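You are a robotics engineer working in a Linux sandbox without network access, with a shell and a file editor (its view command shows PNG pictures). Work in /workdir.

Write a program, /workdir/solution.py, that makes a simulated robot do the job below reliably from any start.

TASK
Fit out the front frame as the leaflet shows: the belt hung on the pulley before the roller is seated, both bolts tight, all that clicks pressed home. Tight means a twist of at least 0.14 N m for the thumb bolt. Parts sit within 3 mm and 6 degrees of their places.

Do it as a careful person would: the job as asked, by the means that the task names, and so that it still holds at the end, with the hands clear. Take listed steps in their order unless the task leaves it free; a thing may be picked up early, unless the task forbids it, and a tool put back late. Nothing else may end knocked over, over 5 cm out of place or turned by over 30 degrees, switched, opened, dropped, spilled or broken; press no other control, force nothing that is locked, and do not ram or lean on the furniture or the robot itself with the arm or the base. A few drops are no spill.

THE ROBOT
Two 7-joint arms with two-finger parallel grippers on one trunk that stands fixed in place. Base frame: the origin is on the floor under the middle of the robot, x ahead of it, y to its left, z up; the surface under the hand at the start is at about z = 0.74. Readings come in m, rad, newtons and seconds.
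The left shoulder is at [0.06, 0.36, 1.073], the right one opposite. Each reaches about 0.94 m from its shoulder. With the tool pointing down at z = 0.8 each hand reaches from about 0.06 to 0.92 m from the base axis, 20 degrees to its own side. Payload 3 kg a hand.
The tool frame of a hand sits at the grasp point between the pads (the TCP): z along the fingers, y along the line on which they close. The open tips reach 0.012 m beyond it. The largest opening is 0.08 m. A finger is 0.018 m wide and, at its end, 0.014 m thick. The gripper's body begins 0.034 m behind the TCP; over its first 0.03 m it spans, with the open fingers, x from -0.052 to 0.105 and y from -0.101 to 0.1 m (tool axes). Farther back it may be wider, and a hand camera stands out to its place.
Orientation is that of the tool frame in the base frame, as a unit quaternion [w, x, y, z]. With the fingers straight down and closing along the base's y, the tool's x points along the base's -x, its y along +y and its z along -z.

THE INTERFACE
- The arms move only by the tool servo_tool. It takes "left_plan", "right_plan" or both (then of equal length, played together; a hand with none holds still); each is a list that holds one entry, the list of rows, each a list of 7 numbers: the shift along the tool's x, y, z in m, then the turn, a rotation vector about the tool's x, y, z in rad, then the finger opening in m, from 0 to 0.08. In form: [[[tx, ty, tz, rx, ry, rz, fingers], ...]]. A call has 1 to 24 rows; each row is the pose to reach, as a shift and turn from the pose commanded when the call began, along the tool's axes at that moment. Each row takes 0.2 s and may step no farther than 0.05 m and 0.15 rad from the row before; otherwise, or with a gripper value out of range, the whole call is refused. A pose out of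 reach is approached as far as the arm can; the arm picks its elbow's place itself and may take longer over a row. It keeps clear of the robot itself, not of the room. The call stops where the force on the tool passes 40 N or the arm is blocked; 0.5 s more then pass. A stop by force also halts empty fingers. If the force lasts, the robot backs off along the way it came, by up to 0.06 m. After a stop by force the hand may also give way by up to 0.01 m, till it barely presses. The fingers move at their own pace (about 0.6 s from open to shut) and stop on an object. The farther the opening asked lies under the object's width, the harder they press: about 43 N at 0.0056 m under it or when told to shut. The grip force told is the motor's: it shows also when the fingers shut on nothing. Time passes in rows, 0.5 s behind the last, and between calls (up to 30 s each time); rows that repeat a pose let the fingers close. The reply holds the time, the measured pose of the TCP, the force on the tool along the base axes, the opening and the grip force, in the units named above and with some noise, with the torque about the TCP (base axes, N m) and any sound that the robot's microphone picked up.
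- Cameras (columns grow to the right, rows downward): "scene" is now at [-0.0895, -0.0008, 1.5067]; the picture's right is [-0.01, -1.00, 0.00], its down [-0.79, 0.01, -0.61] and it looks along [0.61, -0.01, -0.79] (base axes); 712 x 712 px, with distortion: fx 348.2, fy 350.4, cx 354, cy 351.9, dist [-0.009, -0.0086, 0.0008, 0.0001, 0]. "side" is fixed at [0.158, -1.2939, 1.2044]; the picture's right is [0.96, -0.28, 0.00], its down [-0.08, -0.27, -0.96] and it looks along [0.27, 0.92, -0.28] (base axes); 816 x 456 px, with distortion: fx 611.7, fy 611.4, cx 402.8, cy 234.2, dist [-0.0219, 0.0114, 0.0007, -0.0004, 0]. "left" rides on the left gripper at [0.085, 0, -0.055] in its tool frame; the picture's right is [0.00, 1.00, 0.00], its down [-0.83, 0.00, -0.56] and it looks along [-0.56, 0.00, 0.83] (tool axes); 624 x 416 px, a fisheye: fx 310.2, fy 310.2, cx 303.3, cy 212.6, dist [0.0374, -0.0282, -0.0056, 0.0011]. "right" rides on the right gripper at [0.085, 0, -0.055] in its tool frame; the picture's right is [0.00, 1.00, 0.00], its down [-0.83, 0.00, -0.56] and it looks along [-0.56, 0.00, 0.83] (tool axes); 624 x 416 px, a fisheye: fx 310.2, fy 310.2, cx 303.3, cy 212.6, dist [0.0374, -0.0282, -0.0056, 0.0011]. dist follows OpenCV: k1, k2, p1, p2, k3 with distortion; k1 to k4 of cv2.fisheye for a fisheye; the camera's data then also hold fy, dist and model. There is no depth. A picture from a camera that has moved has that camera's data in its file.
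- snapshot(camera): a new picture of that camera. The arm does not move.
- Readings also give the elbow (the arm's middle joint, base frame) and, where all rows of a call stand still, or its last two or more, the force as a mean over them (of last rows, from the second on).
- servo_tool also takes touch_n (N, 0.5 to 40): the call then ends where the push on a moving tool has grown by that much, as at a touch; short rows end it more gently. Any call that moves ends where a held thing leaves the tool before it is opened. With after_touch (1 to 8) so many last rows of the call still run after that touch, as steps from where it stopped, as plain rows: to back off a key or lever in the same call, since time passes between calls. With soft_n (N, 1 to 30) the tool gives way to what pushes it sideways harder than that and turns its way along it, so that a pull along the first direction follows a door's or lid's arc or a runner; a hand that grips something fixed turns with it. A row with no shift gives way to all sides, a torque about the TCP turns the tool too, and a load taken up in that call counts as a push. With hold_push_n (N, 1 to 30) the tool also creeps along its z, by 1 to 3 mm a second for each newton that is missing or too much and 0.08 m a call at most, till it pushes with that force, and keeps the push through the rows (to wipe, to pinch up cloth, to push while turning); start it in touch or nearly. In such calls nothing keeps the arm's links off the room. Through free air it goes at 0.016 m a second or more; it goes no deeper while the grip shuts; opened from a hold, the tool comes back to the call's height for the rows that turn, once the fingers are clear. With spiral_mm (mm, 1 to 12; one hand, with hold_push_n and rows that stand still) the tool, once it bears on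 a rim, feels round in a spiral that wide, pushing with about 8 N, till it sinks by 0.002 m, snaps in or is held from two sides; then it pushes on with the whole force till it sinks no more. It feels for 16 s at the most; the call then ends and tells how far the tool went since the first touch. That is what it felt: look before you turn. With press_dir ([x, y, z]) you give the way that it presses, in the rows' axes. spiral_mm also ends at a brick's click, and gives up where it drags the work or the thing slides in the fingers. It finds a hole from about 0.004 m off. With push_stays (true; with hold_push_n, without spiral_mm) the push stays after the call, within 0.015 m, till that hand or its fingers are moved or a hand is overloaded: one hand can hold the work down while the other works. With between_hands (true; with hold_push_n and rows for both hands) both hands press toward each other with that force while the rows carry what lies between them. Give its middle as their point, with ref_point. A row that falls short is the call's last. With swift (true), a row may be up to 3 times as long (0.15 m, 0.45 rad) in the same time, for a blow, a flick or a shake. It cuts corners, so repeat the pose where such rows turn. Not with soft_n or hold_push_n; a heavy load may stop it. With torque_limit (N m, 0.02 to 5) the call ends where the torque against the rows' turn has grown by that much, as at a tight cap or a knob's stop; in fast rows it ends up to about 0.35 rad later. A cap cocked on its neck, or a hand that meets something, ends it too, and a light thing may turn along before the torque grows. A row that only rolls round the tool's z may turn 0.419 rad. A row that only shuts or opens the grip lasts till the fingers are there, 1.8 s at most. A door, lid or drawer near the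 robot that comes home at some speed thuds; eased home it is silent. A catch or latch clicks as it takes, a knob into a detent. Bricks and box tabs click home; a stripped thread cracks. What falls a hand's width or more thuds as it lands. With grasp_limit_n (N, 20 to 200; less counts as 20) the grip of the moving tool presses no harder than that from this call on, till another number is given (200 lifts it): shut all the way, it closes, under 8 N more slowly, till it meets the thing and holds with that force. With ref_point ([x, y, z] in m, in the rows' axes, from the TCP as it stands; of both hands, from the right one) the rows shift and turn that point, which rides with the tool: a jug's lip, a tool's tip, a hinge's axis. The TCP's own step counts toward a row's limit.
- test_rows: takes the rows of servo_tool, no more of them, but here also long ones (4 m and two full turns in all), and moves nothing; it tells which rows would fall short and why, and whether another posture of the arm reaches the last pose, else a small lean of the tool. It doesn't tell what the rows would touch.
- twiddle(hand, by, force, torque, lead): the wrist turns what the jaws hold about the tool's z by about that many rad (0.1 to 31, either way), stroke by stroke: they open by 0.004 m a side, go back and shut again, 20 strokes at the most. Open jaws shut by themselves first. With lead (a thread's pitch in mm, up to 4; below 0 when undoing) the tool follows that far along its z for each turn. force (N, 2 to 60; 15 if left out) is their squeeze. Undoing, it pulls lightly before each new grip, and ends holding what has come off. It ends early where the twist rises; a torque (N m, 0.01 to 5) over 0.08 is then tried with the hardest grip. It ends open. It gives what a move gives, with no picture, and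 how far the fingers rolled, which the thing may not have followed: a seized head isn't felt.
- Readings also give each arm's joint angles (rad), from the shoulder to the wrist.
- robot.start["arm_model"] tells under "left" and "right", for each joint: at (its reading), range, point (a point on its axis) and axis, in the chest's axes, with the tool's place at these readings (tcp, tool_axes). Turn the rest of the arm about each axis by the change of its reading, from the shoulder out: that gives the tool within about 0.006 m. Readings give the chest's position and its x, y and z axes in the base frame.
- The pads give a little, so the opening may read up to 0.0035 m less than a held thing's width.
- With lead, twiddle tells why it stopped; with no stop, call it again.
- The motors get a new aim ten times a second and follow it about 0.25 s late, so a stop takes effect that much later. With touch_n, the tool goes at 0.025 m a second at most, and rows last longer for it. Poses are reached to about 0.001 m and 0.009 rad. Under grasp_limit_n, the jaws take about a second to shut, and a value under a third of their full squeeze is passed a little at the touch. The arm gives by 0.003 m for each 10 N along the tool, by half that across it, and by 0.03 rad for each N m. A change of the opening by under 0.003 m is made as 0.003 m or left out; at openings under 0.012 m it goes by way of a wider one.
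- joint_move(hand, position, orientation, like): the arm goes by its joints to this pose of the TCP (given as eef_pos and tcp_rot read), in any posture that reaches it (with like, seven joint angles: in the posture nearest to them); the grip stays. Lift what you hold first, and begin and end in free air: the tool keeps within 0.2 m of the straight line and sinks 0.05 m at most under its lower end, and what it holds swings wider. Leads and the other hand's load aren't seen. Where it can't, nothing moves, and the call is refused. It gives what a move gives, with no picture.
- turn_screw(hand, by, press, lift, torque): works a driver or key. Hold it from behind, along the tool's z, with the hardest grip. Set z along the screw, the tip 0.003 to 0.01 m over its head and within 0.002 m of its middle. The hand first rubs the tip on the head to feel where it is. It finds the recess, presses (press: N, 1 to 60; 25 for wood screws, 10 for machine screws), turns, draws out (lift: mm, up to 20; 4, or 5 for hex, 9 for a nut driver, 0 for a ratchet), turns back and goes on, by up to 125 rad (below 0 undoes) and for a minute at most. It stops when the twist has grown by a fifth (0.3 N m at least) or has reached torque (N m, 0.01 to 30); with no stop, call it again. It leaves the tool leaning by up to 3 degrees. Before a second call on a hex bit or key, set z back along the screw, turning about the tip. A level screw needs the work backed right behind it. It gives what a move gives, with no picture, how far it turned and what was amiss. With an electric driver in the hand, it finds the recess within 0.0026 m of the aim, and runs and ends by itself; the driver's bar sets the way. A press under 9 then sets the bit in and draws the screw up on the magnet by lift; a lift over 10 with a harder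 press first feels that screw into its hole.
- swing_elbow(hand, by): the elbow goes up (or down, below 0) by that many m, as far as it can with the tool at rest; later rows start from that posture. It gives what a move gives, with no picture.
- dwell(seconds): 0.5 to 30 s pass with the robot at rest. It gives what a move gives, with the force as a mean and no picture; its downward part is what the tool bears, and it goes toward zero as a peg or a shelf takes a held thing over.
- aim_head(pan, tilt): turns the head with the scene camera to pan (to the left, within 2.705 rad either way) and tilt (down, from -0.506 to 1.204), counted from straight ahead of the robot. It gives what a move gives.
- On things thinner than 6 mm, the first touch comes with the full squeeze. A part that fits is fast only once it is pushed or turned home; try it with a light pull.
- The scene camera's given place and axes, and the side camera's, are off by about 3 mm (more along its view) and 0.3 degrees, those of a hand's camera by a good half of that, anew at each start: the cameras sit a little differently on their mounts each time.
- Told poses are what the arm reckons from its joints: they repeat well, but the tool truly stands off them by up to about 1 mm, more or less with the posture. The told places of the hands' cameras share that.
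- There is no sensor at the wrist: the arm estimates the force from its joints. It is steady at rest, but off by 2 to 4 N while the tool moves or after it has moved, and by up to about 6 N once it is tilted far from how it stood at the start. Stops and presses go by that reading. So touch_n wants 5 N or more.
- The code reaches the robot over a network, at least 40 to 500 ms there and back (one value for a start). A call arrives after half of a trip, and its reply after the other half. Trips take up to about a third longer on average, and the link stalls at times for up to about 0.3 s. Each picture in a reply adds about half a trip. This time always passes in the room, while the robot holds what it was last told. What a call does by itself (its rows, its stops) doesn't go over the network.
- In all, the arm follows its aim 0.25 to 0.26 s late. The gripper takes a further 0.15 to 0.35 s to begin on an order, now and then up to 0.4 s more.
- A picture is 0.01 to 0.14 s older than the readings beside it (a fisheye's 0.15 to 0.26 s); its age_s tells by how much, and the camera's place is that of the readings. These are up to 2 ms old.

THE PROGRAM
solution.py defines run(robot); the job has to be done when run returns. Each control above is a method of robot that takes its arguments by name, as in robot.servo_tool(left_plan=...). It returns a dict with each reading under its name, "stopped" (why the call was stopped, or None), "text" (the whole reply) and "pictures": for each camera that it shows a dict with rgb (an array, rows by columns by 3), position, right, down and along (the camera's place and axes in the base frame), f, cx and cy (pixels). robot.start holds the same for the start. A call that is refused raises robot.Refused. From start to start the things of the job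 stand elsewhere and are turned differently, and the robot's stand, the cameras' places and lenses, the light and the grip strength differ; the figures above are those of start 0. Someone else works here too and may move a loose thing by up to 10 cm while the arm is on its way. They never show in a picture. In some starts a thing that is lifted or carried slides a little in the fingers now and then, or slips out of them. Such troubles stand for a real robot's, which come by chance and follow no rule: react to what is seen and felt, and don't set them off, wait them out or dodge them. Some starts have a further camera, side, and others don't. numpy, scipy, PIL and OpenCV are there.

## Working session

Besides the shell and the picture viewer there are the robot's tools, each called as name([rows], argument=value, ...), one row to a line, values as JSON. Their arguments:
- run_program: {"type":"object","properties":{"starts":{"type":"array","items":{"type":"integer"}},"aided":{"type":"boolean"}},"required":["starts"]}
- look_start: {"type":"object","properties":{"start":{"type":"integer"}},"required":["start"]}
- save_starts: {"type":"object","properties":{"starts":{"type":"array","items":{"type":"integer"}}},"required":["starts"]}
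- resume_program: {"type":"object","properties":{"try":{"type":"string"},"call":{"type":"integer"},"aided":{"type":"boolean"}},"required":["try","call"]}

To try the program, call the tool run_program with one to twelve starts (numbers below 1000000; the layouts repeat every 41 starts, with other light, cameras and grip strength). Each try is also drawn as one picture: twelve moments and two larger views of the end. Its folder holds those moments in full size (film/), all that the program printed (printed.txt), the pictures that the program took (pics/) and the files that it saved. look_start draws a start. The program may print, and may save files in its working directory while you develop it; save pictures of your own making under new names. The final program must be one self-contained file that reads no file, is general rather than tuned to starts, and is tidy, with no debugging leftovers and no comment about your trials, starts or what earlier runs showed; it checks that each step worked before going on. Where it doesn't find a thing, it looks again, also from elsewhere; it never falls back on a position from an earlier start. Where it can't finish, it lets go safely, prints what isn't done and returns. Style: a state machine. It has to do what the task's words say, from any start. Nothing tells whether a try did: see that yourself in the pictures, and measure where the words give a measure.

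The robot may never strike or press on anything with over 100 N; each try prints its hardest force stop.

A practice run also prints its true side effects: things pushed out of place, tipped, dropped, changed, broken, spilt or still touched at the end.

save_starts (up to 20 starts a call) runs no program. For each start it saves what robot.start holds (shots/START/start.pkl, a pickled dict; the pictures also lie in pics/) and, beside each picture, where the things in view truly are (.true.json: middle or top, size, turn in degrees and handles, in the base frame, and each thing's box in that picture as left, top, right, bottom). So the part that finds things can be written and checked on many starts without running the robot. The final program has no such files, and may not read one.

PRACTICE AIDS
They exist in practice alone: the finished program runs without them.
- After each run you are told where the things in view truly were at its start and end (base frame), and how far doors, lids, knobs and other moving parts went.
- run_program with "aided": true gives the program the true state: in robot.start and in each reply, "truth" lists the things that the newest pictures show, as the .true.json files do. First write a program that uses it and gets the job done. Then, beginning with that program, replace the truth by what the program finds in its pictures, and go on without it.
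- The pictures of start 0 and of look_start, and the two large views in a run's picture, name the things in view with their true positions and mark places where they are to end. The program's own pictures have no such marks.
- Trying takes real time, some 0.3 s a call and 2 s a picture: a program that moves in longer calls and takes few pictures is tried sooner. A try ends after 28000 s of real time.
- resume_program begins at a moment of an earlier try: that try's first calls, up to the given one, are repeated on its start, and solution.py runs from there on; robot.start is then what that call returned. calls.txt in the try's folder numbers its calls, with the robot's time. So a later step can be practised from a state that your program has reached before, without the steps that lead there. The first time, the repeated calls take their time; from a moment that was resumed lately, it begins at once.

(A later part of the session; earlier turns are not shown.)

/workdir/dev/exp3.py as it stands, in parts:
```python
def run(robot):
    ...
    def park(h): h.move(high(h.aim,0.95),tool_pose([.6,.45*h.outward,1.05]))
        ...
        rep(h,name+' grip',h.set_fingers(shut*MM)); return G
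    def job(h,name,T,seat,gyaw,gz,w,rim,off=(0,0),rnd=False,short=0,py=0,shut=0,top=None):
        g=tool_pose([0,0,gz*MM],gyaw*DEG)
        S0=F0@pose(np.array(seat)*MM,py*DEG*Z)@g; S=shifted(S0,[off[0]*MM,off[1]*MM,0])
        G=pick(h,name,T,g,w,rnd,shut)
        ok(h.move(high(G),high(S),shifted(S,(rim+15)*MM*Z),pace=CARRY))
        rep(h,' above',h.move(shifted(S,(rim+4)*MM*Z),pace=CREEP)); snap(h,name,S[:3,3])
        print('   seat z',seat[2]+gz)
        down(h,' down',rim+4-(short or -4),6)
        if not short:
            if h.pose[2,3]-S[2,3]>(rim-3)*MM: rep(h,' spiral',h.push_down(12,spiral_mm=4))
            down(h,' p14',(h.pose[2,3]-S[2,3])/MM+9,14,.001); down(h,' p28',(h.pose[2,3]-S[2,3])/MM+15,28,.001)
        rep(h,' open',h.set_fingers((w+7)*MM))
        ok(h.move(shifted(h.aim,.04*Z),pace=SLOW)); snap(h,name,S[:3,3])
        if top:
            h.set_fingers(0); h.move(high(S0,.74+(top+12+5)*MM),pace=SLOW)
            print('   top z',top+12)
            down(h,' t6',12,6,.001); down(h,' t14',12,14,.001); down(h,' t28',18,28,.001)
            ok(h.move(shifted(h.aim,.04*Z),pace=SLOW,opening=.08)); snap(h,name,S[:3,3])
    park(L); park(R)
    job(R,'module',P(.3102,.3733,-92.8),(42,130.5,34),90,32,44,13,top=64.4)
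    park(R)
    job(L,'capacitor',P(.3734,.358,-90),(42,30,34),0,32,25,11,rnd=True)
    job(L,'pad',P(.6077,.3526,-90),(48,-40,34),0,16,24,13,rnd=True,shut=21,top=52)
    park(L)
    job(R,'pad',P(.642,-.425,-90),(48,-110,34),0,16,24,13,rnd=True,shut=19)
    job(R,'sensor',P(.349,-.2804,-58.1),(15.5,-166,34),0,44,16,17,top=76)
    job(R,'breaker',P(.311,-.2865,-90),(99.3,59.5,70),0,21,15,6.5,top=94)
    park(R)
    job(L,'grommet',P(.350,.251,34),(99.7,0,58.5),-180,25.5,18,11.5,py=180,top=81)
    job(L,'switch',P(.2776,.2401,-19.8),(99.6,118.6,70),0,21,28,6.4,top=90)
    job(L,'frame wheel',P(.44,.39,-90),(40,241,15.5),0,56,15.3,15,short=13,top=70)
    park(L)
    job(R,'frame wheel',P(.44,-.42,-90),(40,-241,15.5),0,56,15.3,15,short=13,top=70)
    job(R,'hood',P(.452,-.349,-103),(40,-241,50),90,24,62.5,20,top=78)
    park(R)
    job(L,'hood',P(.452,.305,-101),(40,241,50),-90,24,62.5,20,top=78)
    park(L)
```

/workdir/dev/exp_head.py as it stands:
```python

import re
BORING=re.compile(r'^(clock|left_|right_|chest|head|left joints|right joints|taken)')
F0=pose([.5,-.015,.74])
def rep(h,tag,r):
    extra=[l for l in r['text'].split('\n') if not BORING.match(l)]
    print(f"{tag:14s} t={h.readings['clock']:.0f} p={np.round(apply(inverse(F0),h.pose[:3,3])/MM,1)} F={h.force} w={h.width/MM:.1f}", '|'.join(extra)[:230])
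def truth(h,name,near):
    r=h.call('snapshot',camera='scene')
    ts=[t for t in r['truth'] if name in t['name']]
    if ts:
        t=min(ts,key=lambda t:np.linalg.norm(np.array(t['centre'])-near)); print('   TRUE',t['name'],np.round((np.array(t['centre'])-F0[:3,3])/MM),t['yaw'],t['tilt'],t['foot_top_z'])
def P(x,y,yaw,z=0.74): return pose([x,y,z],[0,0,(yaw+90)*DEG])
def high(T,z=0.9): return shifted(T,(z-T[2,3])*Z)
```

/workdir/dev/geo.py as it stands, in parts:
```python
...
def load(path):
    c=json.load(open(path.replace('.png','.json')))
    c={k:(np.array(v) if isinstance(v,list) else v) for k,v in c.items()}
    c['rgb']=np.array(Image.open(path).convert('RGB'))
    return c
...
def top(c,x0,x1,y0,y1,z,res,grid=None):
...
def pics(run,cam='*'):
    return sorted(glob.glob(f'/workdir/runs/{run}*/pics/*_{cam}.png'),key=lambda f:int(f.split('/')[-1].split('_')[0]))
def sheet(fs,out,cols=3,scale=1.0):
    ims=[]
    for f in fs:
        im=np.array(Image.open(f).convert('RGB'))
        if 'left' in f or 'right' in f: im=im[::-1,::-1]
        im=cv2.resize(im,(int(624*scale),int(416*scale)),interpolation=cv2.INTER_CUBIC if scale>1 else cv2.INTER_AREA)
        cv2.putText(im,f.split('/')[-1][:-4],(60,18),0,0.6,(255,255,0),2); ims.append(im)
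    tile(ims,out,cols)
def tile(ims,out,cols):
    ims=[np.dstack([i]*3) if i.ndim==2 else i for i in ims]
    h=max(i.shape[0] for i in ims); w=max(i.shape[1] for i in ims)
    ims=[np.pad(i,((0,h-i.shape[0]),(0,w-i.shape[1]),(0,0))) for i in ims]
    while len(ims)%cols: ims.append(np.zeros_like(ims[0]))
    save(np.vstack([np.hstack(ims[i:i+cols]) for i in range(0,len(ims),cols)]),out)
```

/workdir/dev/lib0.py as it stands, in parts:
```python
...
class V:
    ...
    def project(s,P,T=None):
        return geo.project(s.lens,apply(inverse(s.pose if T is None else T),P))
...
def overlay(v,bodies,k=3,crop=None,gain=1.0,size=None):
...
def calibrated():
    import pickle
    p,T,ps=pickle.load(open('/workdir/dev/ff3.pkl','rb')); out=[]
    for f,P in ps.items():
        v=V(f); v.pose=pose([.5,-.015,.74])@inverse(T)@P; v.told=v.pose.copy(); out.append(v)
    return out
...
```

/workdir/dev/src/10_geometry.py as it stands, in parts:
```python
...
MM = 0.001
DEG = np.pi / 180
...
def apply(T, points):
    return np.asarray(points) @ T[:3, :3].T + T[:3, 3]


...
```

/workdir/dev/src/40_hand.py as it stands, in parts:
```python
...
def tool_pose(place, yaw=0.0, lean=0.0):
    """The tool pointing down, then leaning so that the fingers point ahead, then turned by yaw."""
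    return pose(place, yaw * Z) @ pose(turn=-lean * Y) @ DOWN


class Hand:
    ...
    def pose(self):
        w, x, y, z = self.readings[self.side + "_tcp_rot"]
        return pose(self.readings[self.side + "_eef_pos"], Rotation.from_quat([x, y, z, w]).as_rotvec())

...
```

View /tmp/s.png

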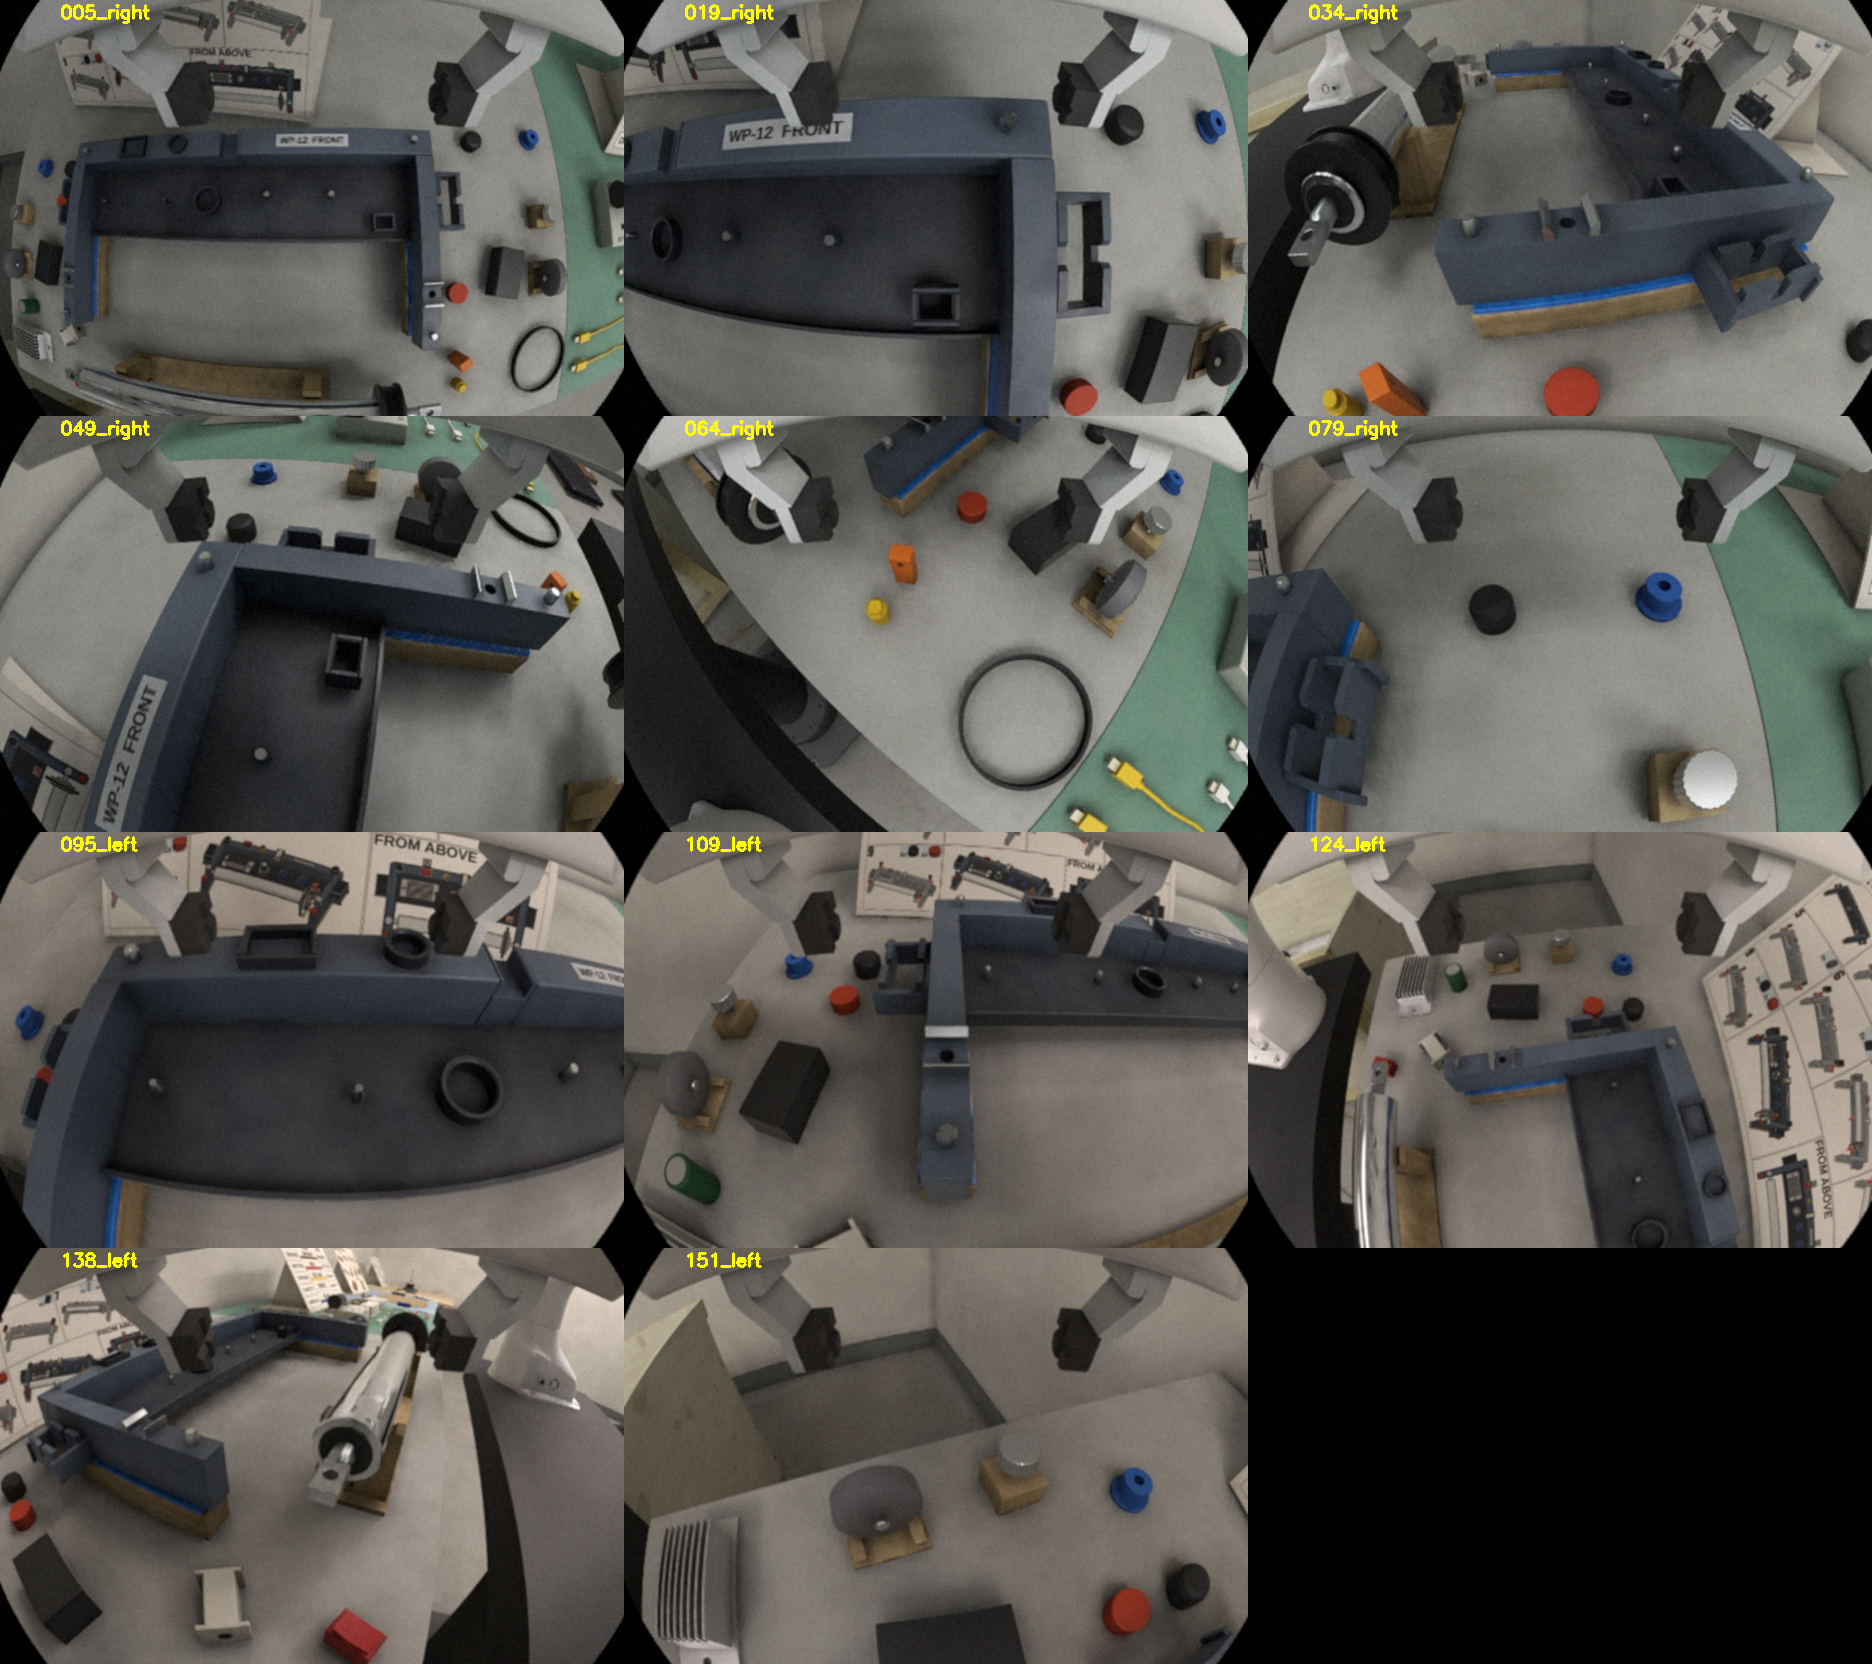

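```bash
cd /workdir/dev; python3 - <<'EOF'
s=open('exp3.py').read()
s=s.replace("shut=0,top=None):","shut=0,top=None,lean=0):").replace("g=tool_pose([0,0,gz*MM],gyaw*DEG)","g=tool_pose([0,0,gz*MM],gyaw*DEG,lean*DEG)")
s=s.replace("""    job(R,'breaker',P(.311,-.2865,-90),(99.3,59.5,70),0,21,15,6.5,top=94)
    park(R)
""","""    job(R,'switch',P(.2776,.2401,-19.8),(99.6,119.5,70),0,22,28,6.4,lean=-12)
    park(R)
    job(L,'breaker',P(.311,-.2865,-45),(99.6,59.7,70),0,21,15,6.5,top=94)
""").replace("""    job(L,'switch',P(.2776,.2401,-19.8),(99.6,118.6,70),0,21,28,6.4,top=90)
""","")
open('exp3.py','w').write(s)
EOF
cat src/10_geometry.py src/40_hand.py exp_head.py exp3.py > ../solution.py
```

```text
(no output)
```

run_program(starts=[1], aided=true)

```text
start 1: the program ran to its end; ended at 188 s after 80 calls; force stops 1, the hardest at 40 N; side effects: none; picture: runs/009_start1/film.png
truly, at the start (base frame, m): drive roller middle [0.313, -0.015, 0.813], turned -90.0 degrees; ribbed belt middle [0.319, -0.423, 0.744], turned -81.0 degrees; frame wheel middle [0.44, 0.39, 0.769], turned -90.0 degrees; motor pad middle [0.608, 0.353, 0.749], turned -114.0 degrees; frame wheel middle [0.44, -0.42, 0.769], turned -90.0 degrees; motor pad middle [0.642, -0.425, 0.749], turned -117.0 degrees; finned power module middle [0.31, 0.373, 0.755], turned -93.0 degrees; capacitor middle [0.373, 0.358, 0.758], turned -92.0 degrees; cord grommet middle [0.35, 0.251, 0.751], turned 34.0 degrees; wheel hood middle [0.452, 0.305, 0.754], turned -101.0 degrees; deck cushion middle [0.549, 0.284, 0.747], turned -88.0 degrees; corner bumper middle [0.599, 0.272, 0.75], turned -60.0 degrees; thumb bolt middle [0.525, 0.39, 0.763], turned -90.0 degrees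; wheel hood middle [0.452, -0.349, 0.754], turned -103.0 degrees; deck cushion middle [0.433, -0.281, 0.747], turned -85.0 degrees; corner bumper middle [0.63, -0.318, 0.75], turned -76.0 degrees
truly, at the end (base frame, m): drive roller middle [0.313, -0.015, 0.813], turned -90.0 degrees; ribbed belt middle [0.319, -0.423, 0.744], turned -81.0 degrees; frame wheel middle [0.44, 0.39, 0.769], turned -90.0 degrees; motor pad middle [0.548, -0.055, 0.783], turned -115.0 degrees; frame wheel middle [0.44, -0.42, 0.769], turned -90.0 degrees; motor pad middle [0.548, -0.125, 0.783], turned -117.0 degrees; finned power module middle [0.542, 0.115, 0.789], turned -90.0 degrees; capacitor middle [0.543, 0.015, 0.792], turned -93.0 degrees; cord grommet middle [0.35, 0.251, 0.751], turned 34.0 degrees; wheel hood middle [0.452, 0.305, 0.754], turned -101.0 degrees; deck cushion middle [0.549, 0.284, 0.747], turned -88.0 degrees; corner bumper middle [0.599, 0.272, 0.75], turned -60.0 degrees; thumb bolt middle [0.525, 0.39, 0.763], turned -90.0 degrees; wheel hood middle [0.452, -0.349, 0.754], turned -103.0 degrees; corner bumper middle [0.63, -0.318, 0.75], turned -76.0 degrees; thumb bolt middle [0.525, -0.42, 0.763], turned -90.0 degrees
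 motor pad [ 48. -40.  43.] -115.0 0 [0.774, 0.792]
   TRUE motor pad [ 142. -410.    9.] -117.0 0 [0.74, 0.758]
pad grip       t=160 p=[ 142.2 -409.9   16.2] F=[-0.8  0.   1.3] w=21.0 
 above         t=169 p=[  48.4 -109.7   67.3] F=[-2.1 -0.8  2.1] w=21.0 
   TRUE motor pad [  48. -110.   60.] -117.0 0 [0.791, 0.809]
   seat z 50
 down          t=171 p=[  48.3 -109.7   58.4] F=[-1.8 -1.7  1.6] w=21.0 stopped in row 7 (right hand): the force on the tool changed by as much as was asked; the commanded pose now lies on the row's line, as far along as the tool got
 p14           t=174 p=[  48.7 -109.9   52.5] F=[-2.4 -1.3  0.7] w=22.3 stopped in row 15 (right hand): the force on the tool changed by as much as was asked; the commanded pose now lies on the row's line, as far along as the tool got
 p28           t=178 p=[  47.7 -110.    50. ] F=[-2.6 -2.6  1.3] w=23.1 stopped in row 15 (right hand): the force on the tool changed by as much as was asked; the commanded pose now lies on the row's line, as far along as the tool got
 open          t=180 p=[  47.7 -110.    49.9] F=[-3.1 -2.6  2. ] w=31.3 
   TRUE motor pad [  48. -110.   43.] -117.0 0 [0.774, 0.792]
astray 0.025647027118167083 0.006834029856823474 [ 0.349  -0.2804  0.784 ] 6]
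stops so far: 1, the hardest at 40 N
stopped in row 8 (right hand): the force on the tool passed its limit at 40 N (the readings are from after the stop); the commanded pose is now the measured one
clock: 188.2
left_eef_pos: [0.5985, 0.4503, 1.0495]
left_tcp_rot: [0.0, 0.001, 1.0, 0.001]
left_wrist_force: [0.6, 0.6, -1.0]
left_wrist_torque: [-0.17, -0.18, -0.03]
left_width: 0.0798
left_finger_force: 0.0
left_joint angles: [-0.003, 0.017, -0.162, 2.105, 0.002, 1.019, -0.168]
left_elbow: [0.1469, 0.3739, 1.3879]
right_eef_pos: [0.3505, -0.2808, 0.8096]
right_tcp_rot: [0.001, -0.276, 0.961, 0.003]
right_wrist_force: [-1.6, -1.1, 0.3]
right_wrist_torque: [0.28, -0.14, 0.06]
right_width: 0.0313
right_finger_force: 0.0
right_joint angles: [-0.262, 0.014, 0.518, 3.012, -0.012, 0.115, -0.288]
right_elbow: [0.144, -0.3399, 1.3879]
right joints allow a turn about the tool's z of: [2.269, -3.316]
chest position: [-0.0003, 0.0001, 1.0729]
chest axes: [[1.0, 0.0, 0.0002], [0.0, 1.0, -0.0001], [-0.0002, 0.0001, 1.0]]
head pan, tilt: [-0.061, 0.876]
stops so far: 1, the hardest at 40 N
stopped in row 8 (right hand): the force on the tool passed its limit at 40 N (the readings are from after the stop); the commanded pose is now the measured one
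```

```bash
cd /workdir/dev; head -50 ../runs/009_start1/printed.txt | sed 's/the force on the tool changed by as much as was asked; the commanded pose now lies on the row.s line, as far along as the tool got/TOUCH/'; grep -n snapshot ../runs/009_start1/calls.txt | tail -3;  python3 -c "
import geo
fs=geo.pics('009')[4:]
geo.sheet(fs[:6]+fs[7:9]+fs[-1:],'/tmp/s.png',cols=3,scale=1.0)
"
```

```text
   TRUE finned power module [-190.  388.   15.] -93.0 0 [0.74, 0.77]
module grip    t=21 p=[-187.7  388.9   32.3] F=[-0.5 -1.5  1.4] w=43.9 
 above         t=30 p=[ 42.6 130.9  83.9] F=[-2.   1.3  1.8] w=43.5 
   TRUE finned power module [ 43. 130.  60.] -91.0 1 [0.784, 0.815]
   seat z 66
 down          t=32 p=[ 42.1 131.2  73.2] F=[-0.7  0.9 -0.8] w=43.5 stopped in row 9 (right hand): TOUCH
 p14           t=35 p=[ 42.  131.2  73. ] F=[-1.1  0.1  1.6] w=43.5 stopped in row 10 (right hand): TOUCH
 p28           t=39 p=[ 41.8 131.8  70.5] F=[-0.2  2.1 -0.8] w=43.5 stopped in row 18 (right hand): TOUCH
 open          t=41 p=[ 42.9 130.7  70.6] F=[-0.3  0.9  0.3] w=51.4 
   TRUE finned power module [ 42. 130.  49.] -90.0 0 [0.774, 0.804]
   top z 76.4
 t6            t=50 p=[ 42.4 130.2  76.2] F=[-1.9 -0.7  1.2] w=0.0 stopped in row 11 (right hand): TOUCH
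 t14           t=52 p=[ 42.3 130.1  76.2] F=[-1.6 -1.6  0.3] w=0.0 stopped in row 9 (right hand): TOUCH
 t28           t=56 p=[ 42.3 130.   76.2] F=[-2.3 -1.7  1.1] w=0.0 stopped in row 15 (right hand): TOUCH
   TRUE finned power module [ 42. 130.  49.] -90.0 0 [0.774, 0.804]
   TRUE capacitor [-127.  373.   18.] -92.0 0 [0.74, 0.776]
capacitor grip t=73 p=[-126.6  372.9   31.9] F=[-0.7  0.5  0.1] w=23.9 
 above         t=82 p=[42.5 30.4 81.5] F=[-1.2  1.   0.5] w=23.9 
   TRUE capacitor [43. 31. 67.] -92.0 0 [0.789, 0.826]
   seat z 66
 down          t=84 p=[42.4 30.3 77.1] F=[0.  0.1 0.8] w=23.9 stopped in row 5 (left hand): TOUCH
 spiral        t=88 p=[41.5 29.8 65.9] F=[ 0.1 -1.2  0.4] w=23.9 the left tool went since the first touch: [-0.0008, -0.0001, -0.0107]|stopped in row 8 (left hand): it sank and bears again, or is held from two sides; the commanded pose is now the measured one
 p14           t=90 p=[41.6 29.7 65.9] F=[ 0.2 -0.9  0.5] w=23.9 stopped in row 8 (left hand): TOUCH
 p28           t=93 p=[42.1 29.1 65.9] F=[ 0.2 -0.4  0.9] w=23.9 stopped in row 15 (left hand): TOUCH
 open          t=95 p=[42.3 30.2 65. ] F=[ 0.3 -0.6 -0.3] w=31.9 
   TRUE capacitor [43. 30. 52.] -93.0 0 [0.774, 0.81]
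   TRUE motor pad [108. 368.   9.] -114.0 0 [0.74, 0.758]
pad grip       t=107 p=[107.2 367.4  16.6] F=[-0.6  0.7 -1.1] w=22.3 
 above         t=116 p=[ 48.7 -39.5  66.8] F=[ 0.4  0.  -0.1] w=22.3 
   TRUE motor pad [ 49. -38.  59.] -115.0 1 [0.79, 0.808]
   seat z 50
 down          t=118 p=[ 48.6 -40.3  61.4] F=[-1.3  0.   0.3] w=22.3 stopped in row 6 (left hand): TOUCH
 spiral        t=121 p=[ 47.6 -40.5  50.3] F=[-0.3 -1.6  0.1] w=22.5 the left tool went since the first touch: [-0.0008, -0.0003, -0.0104]|stopped in row 8 (left hand): it sank and bears again, or is held from two sides; the commanded pose is now the measured one
 p14           t=124 p=[ 47.5 -40.7  50.4] F=[-0.2 -1.2 -0.7] w=22.9 stopped in row 9 (left hand): TOUCH
 p28           t=127 p=[ 47.4 -40.5  50.3] F=[-0.3 -1.2 -0.7] w=23.3 stopped in row 14 (left hand): TOUCH
 open          t=129 p=[ 47.5 -40.5  50.3] F=[-0.4 -0.3 -0.1] w=31.3 
   TRUE motor pad [ 48. -40.  43.] -115.0 0 [0.774, 0.792]
   top z 64
 t6            t=138 p=[ 48.4 -40.6  63.9] F=[-1.3  0.3 -0.2] w=0.0 stopped in row 11 (left hand): TOUCH
 t14           t=140 p=[ 48.5 -40.6  63.2] F=[-2.4  0.9  1.9] w=0.0 stopped in row 9 (left hand): TOUCH
 t28           t=144 p=[ 48.4 -40.7  62.8] F=[-2.2  0.8  2.5] w=0.0 stopped in row 15 (left hand): TOUCH
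   TRUE motor pad [ 48. -40.  43.] -115.0 0 [0.774, 0.792]
   TRUE motor pad [ 142. -410.    9.] -117.0 0 [0.74, 0.758]
pad grip       t=160 p=[ 142.2 -409.9   16.2] F=[-0.8  0.   1.3] w=21.0 
 above         t=169 p=[  48.4 -109.7   67.3] F=[-2.1 -0.8  2.1] w=21.0 
   TRUE motor pad [  48. -110.   60.] -117.0 0 [0.791, 0.809]
   seat z 50
 down          t=171 p=[  48.3 -109.7   58.4] F=[-1.8 -1.7  1.6] w=21.0 stopped in row 7 (right hand): TOUCH
 p14           t=174 p=[  48.7 -109.9   52.5] F=[-2.4 -1.3  0.7] w=22.3 stopped in row 15 (right hand): TOUCH
 p28           t=178 p=[  47.7 -110.    50. ] F=[-2.6 -2.6  1.3] w=23.1 stopped in row 15 (right hand): TOUCH
71:71 168.8 s snapshot
77:77 182.1 s snapshot
79:79 186.1 s snapshot
```

View /tmp/s.png

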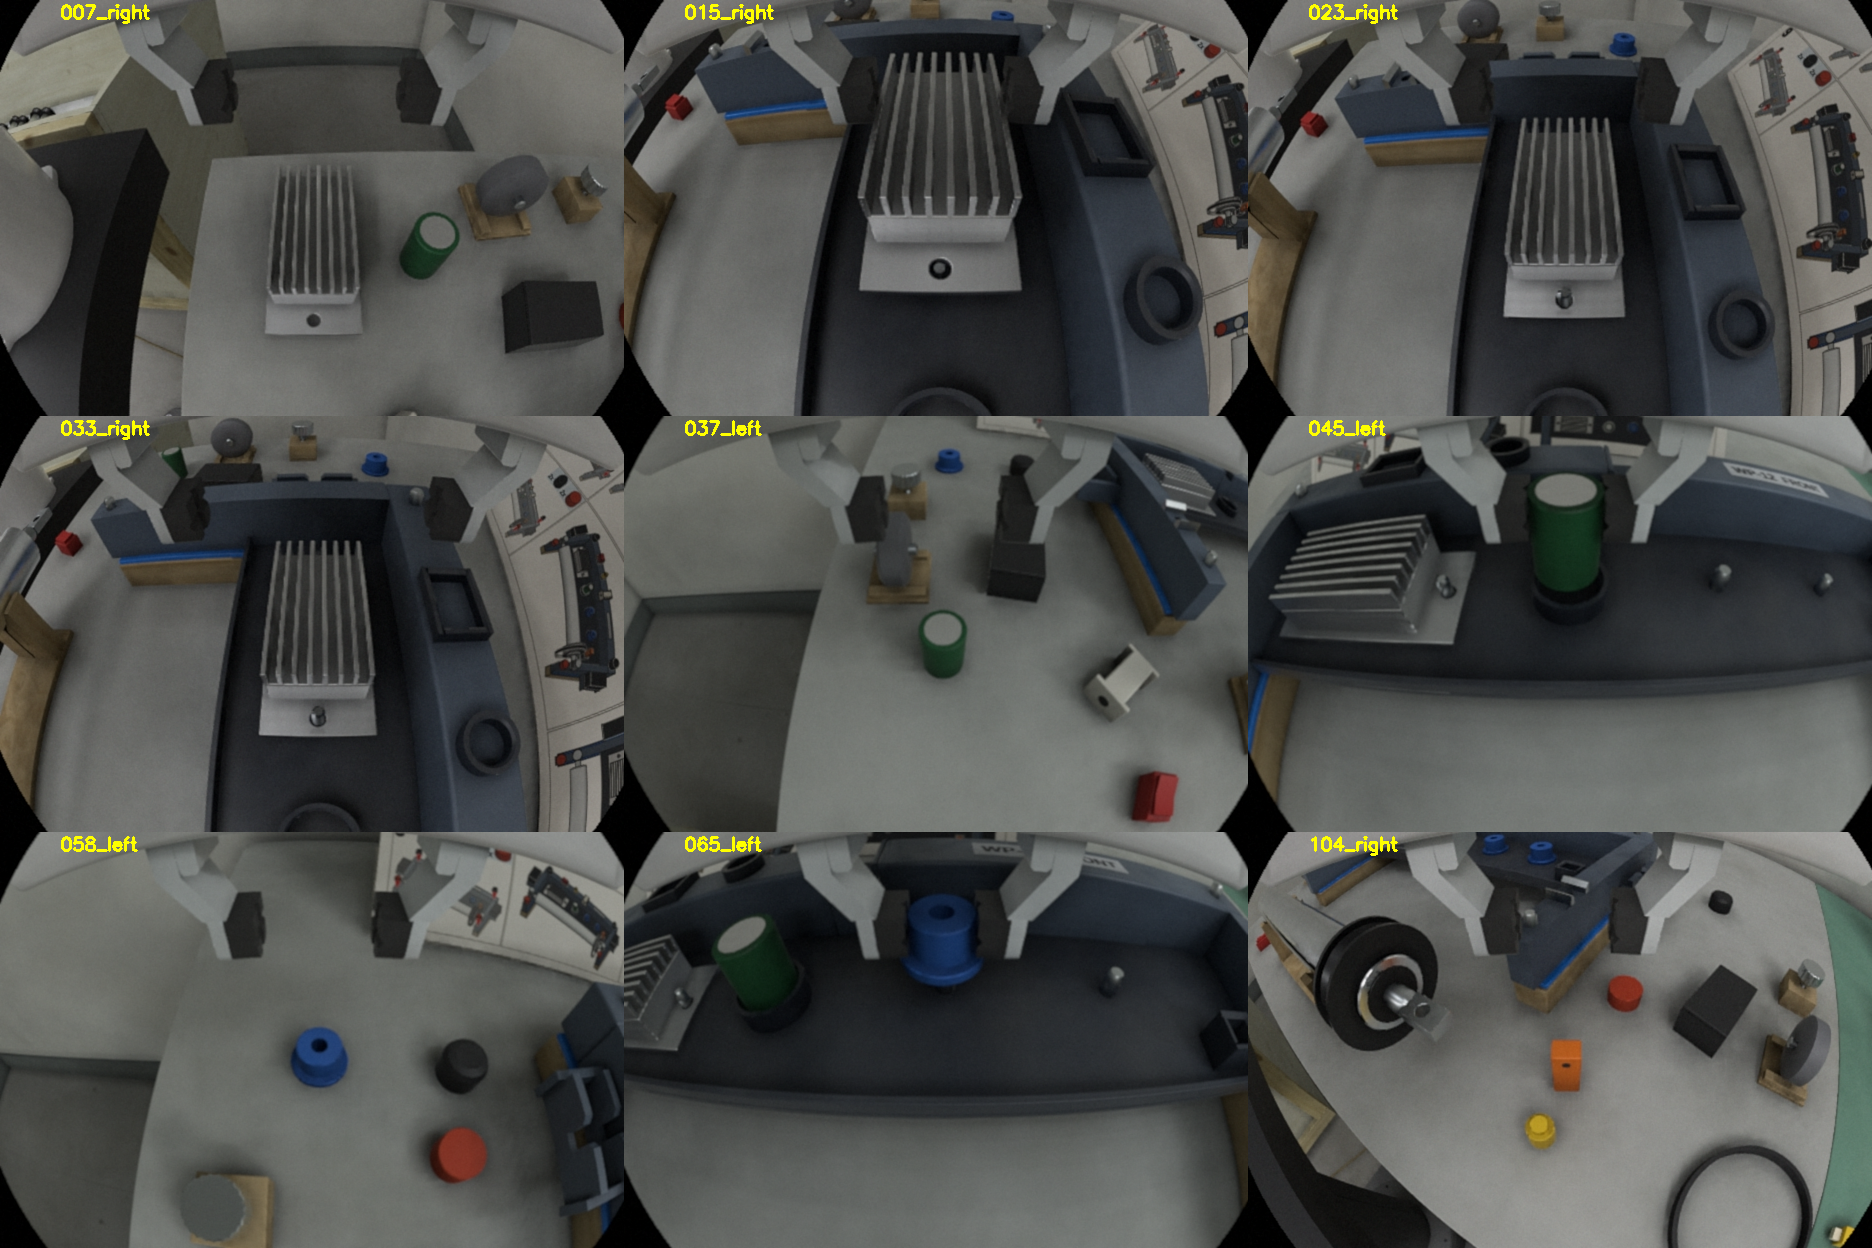

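```bash
cd /workdir/dev
ls ../shots/3 ../shots/3/pics; python3 -c "
import geo,glob,cv2,numpy as np
from PIL import Image
ims=[cv2.resize(np.array(Image.open(glob.glob(f'/workdir/shots/{s}/pics/*scene.png')[0]).convert('RGB')),(390,390),interpolation=cv2.INTER_AREA) for s in (2,3,5,7,9,13,18,21,27,30,32,33)]
geo.tile(ims,'/tmp/s.png',4)
"
```

```text
../shots/3:
pics
start.pkl

../shots/3/pics:
000_left.json
000_left.png
000_left.true.json
000_right.json
000_right.png
000_right.true.json
000_scene.json
000_scene.png
000_scene.true.json
000_side.json
000_side.png
000_side.true.json
```

View /tmp/s.png

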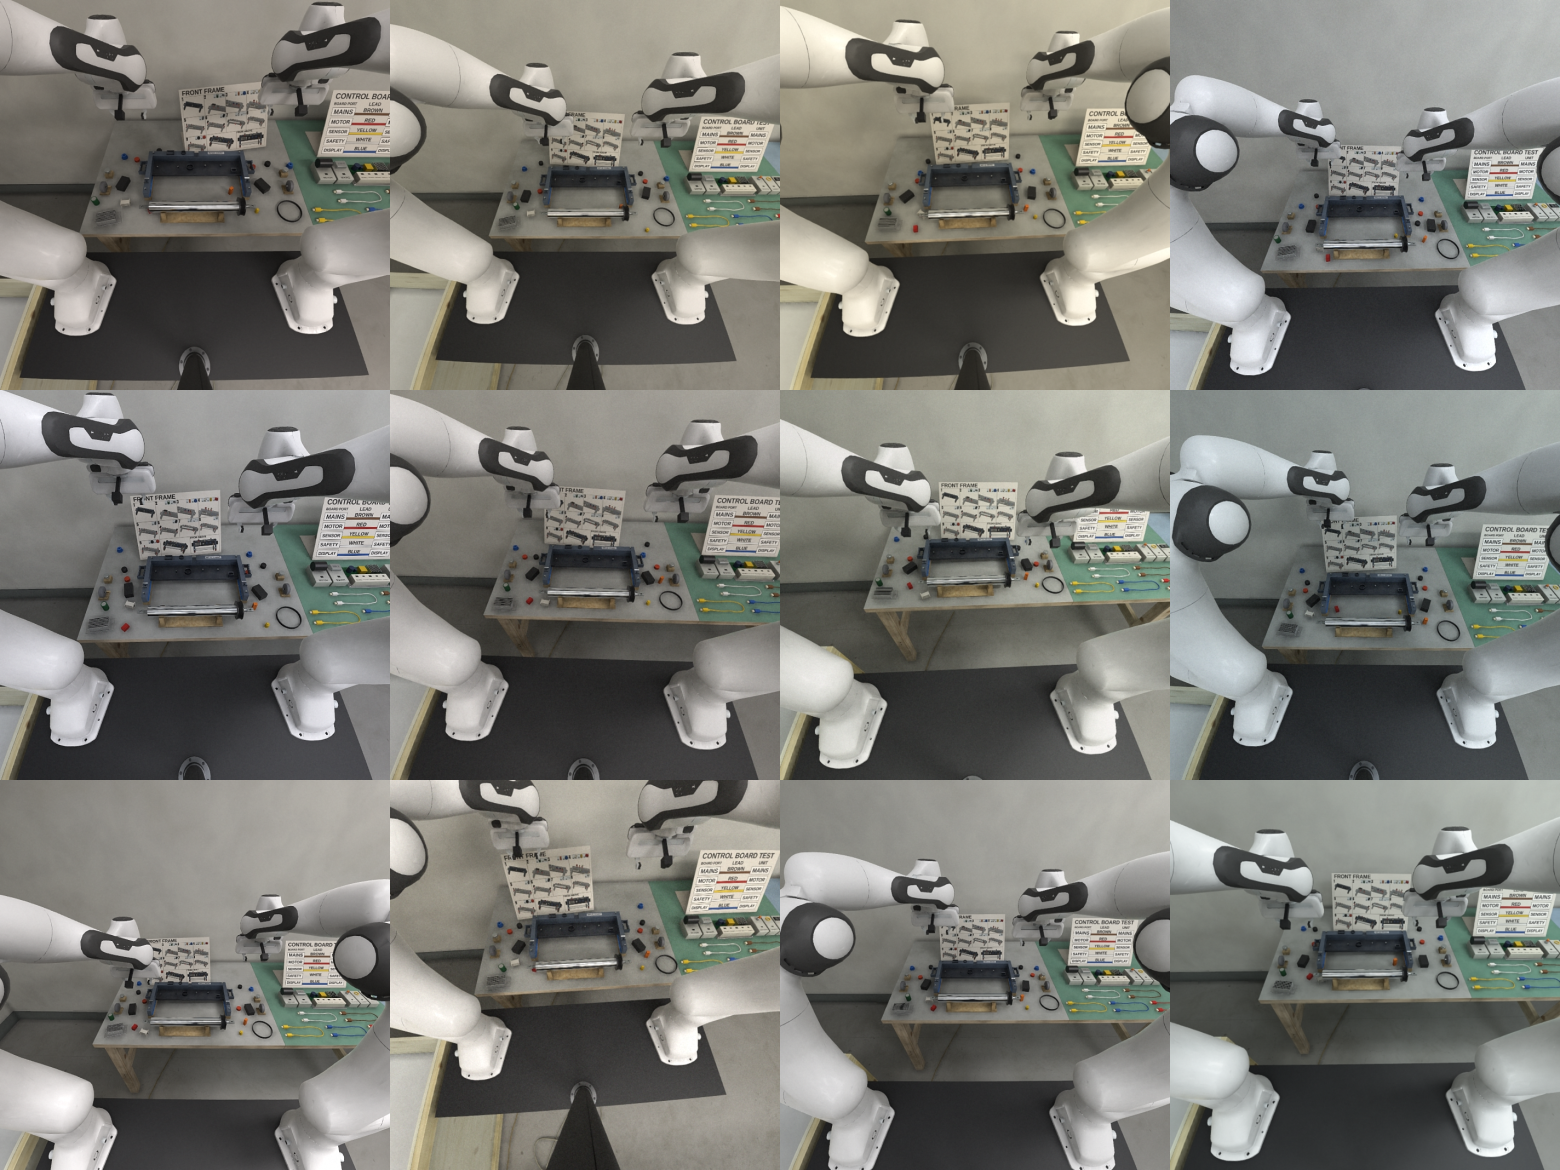

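```bash
cd /workdir/dev; cat > t1.py <<'EOF'
import geo,glob,json,numpy as np,cv2
ims=[]
for s in range(40):
    c=geo.load(f'/workdir/shots/{s}/pics/000_scene.png'); j=json.load(open(f'/workdir/shots/{s}/pics/000_scene.true.json')); j=j if isinstance(j,list) else j['things']
    r=[t for t in j if 'roller' in t['name']][0]['centre']; c['position']=c['position']-[r[0]+.187,r[1],.74]
    ims.append(geo.top(c,-.35,.5,-.9,.55,0,0.0016,0.1))
geo.tile([np.median(ims,0).astype(np.uint8),np.clip(np.std(np.array(ims)/np.mean(ims,(1,2),keepdims=True),0)*700,0,255).astype(np.uint8),ims[9],ims[30]],'/tmp/s.png',2)
EOF
python3 t1.py; cat > t2.py <<'EOF'
from lib0 import *
vs=calibrated(); T0=pose([.5,-.015,.74]); ims=[]
for c in ((-60,-210,76),(-60,210,76),(-187,-118,50),(-187,118,50)):
    c=apply(T0,np.array(c)*MM)
    def okv(v):
        u=v.project(c).astype(int); return 40<=u[0]<584 and 40<=u[1]<376 and v.mask[u[1],u[0]] and '004_' in v.name
    use=sorted([v for v in vs if okv(v)],key=lambda v:np.linalg.norm(v.pose[:3,3]-c))[:5]
    for v in use: ims.append(overlay(v,[],4 if c[2]>.8 else 2,c,1.6,(320,240)))
tile(ims,'/tmp/a.png',5)
EOF
python3 t2.py
```

```text
(no output)
```

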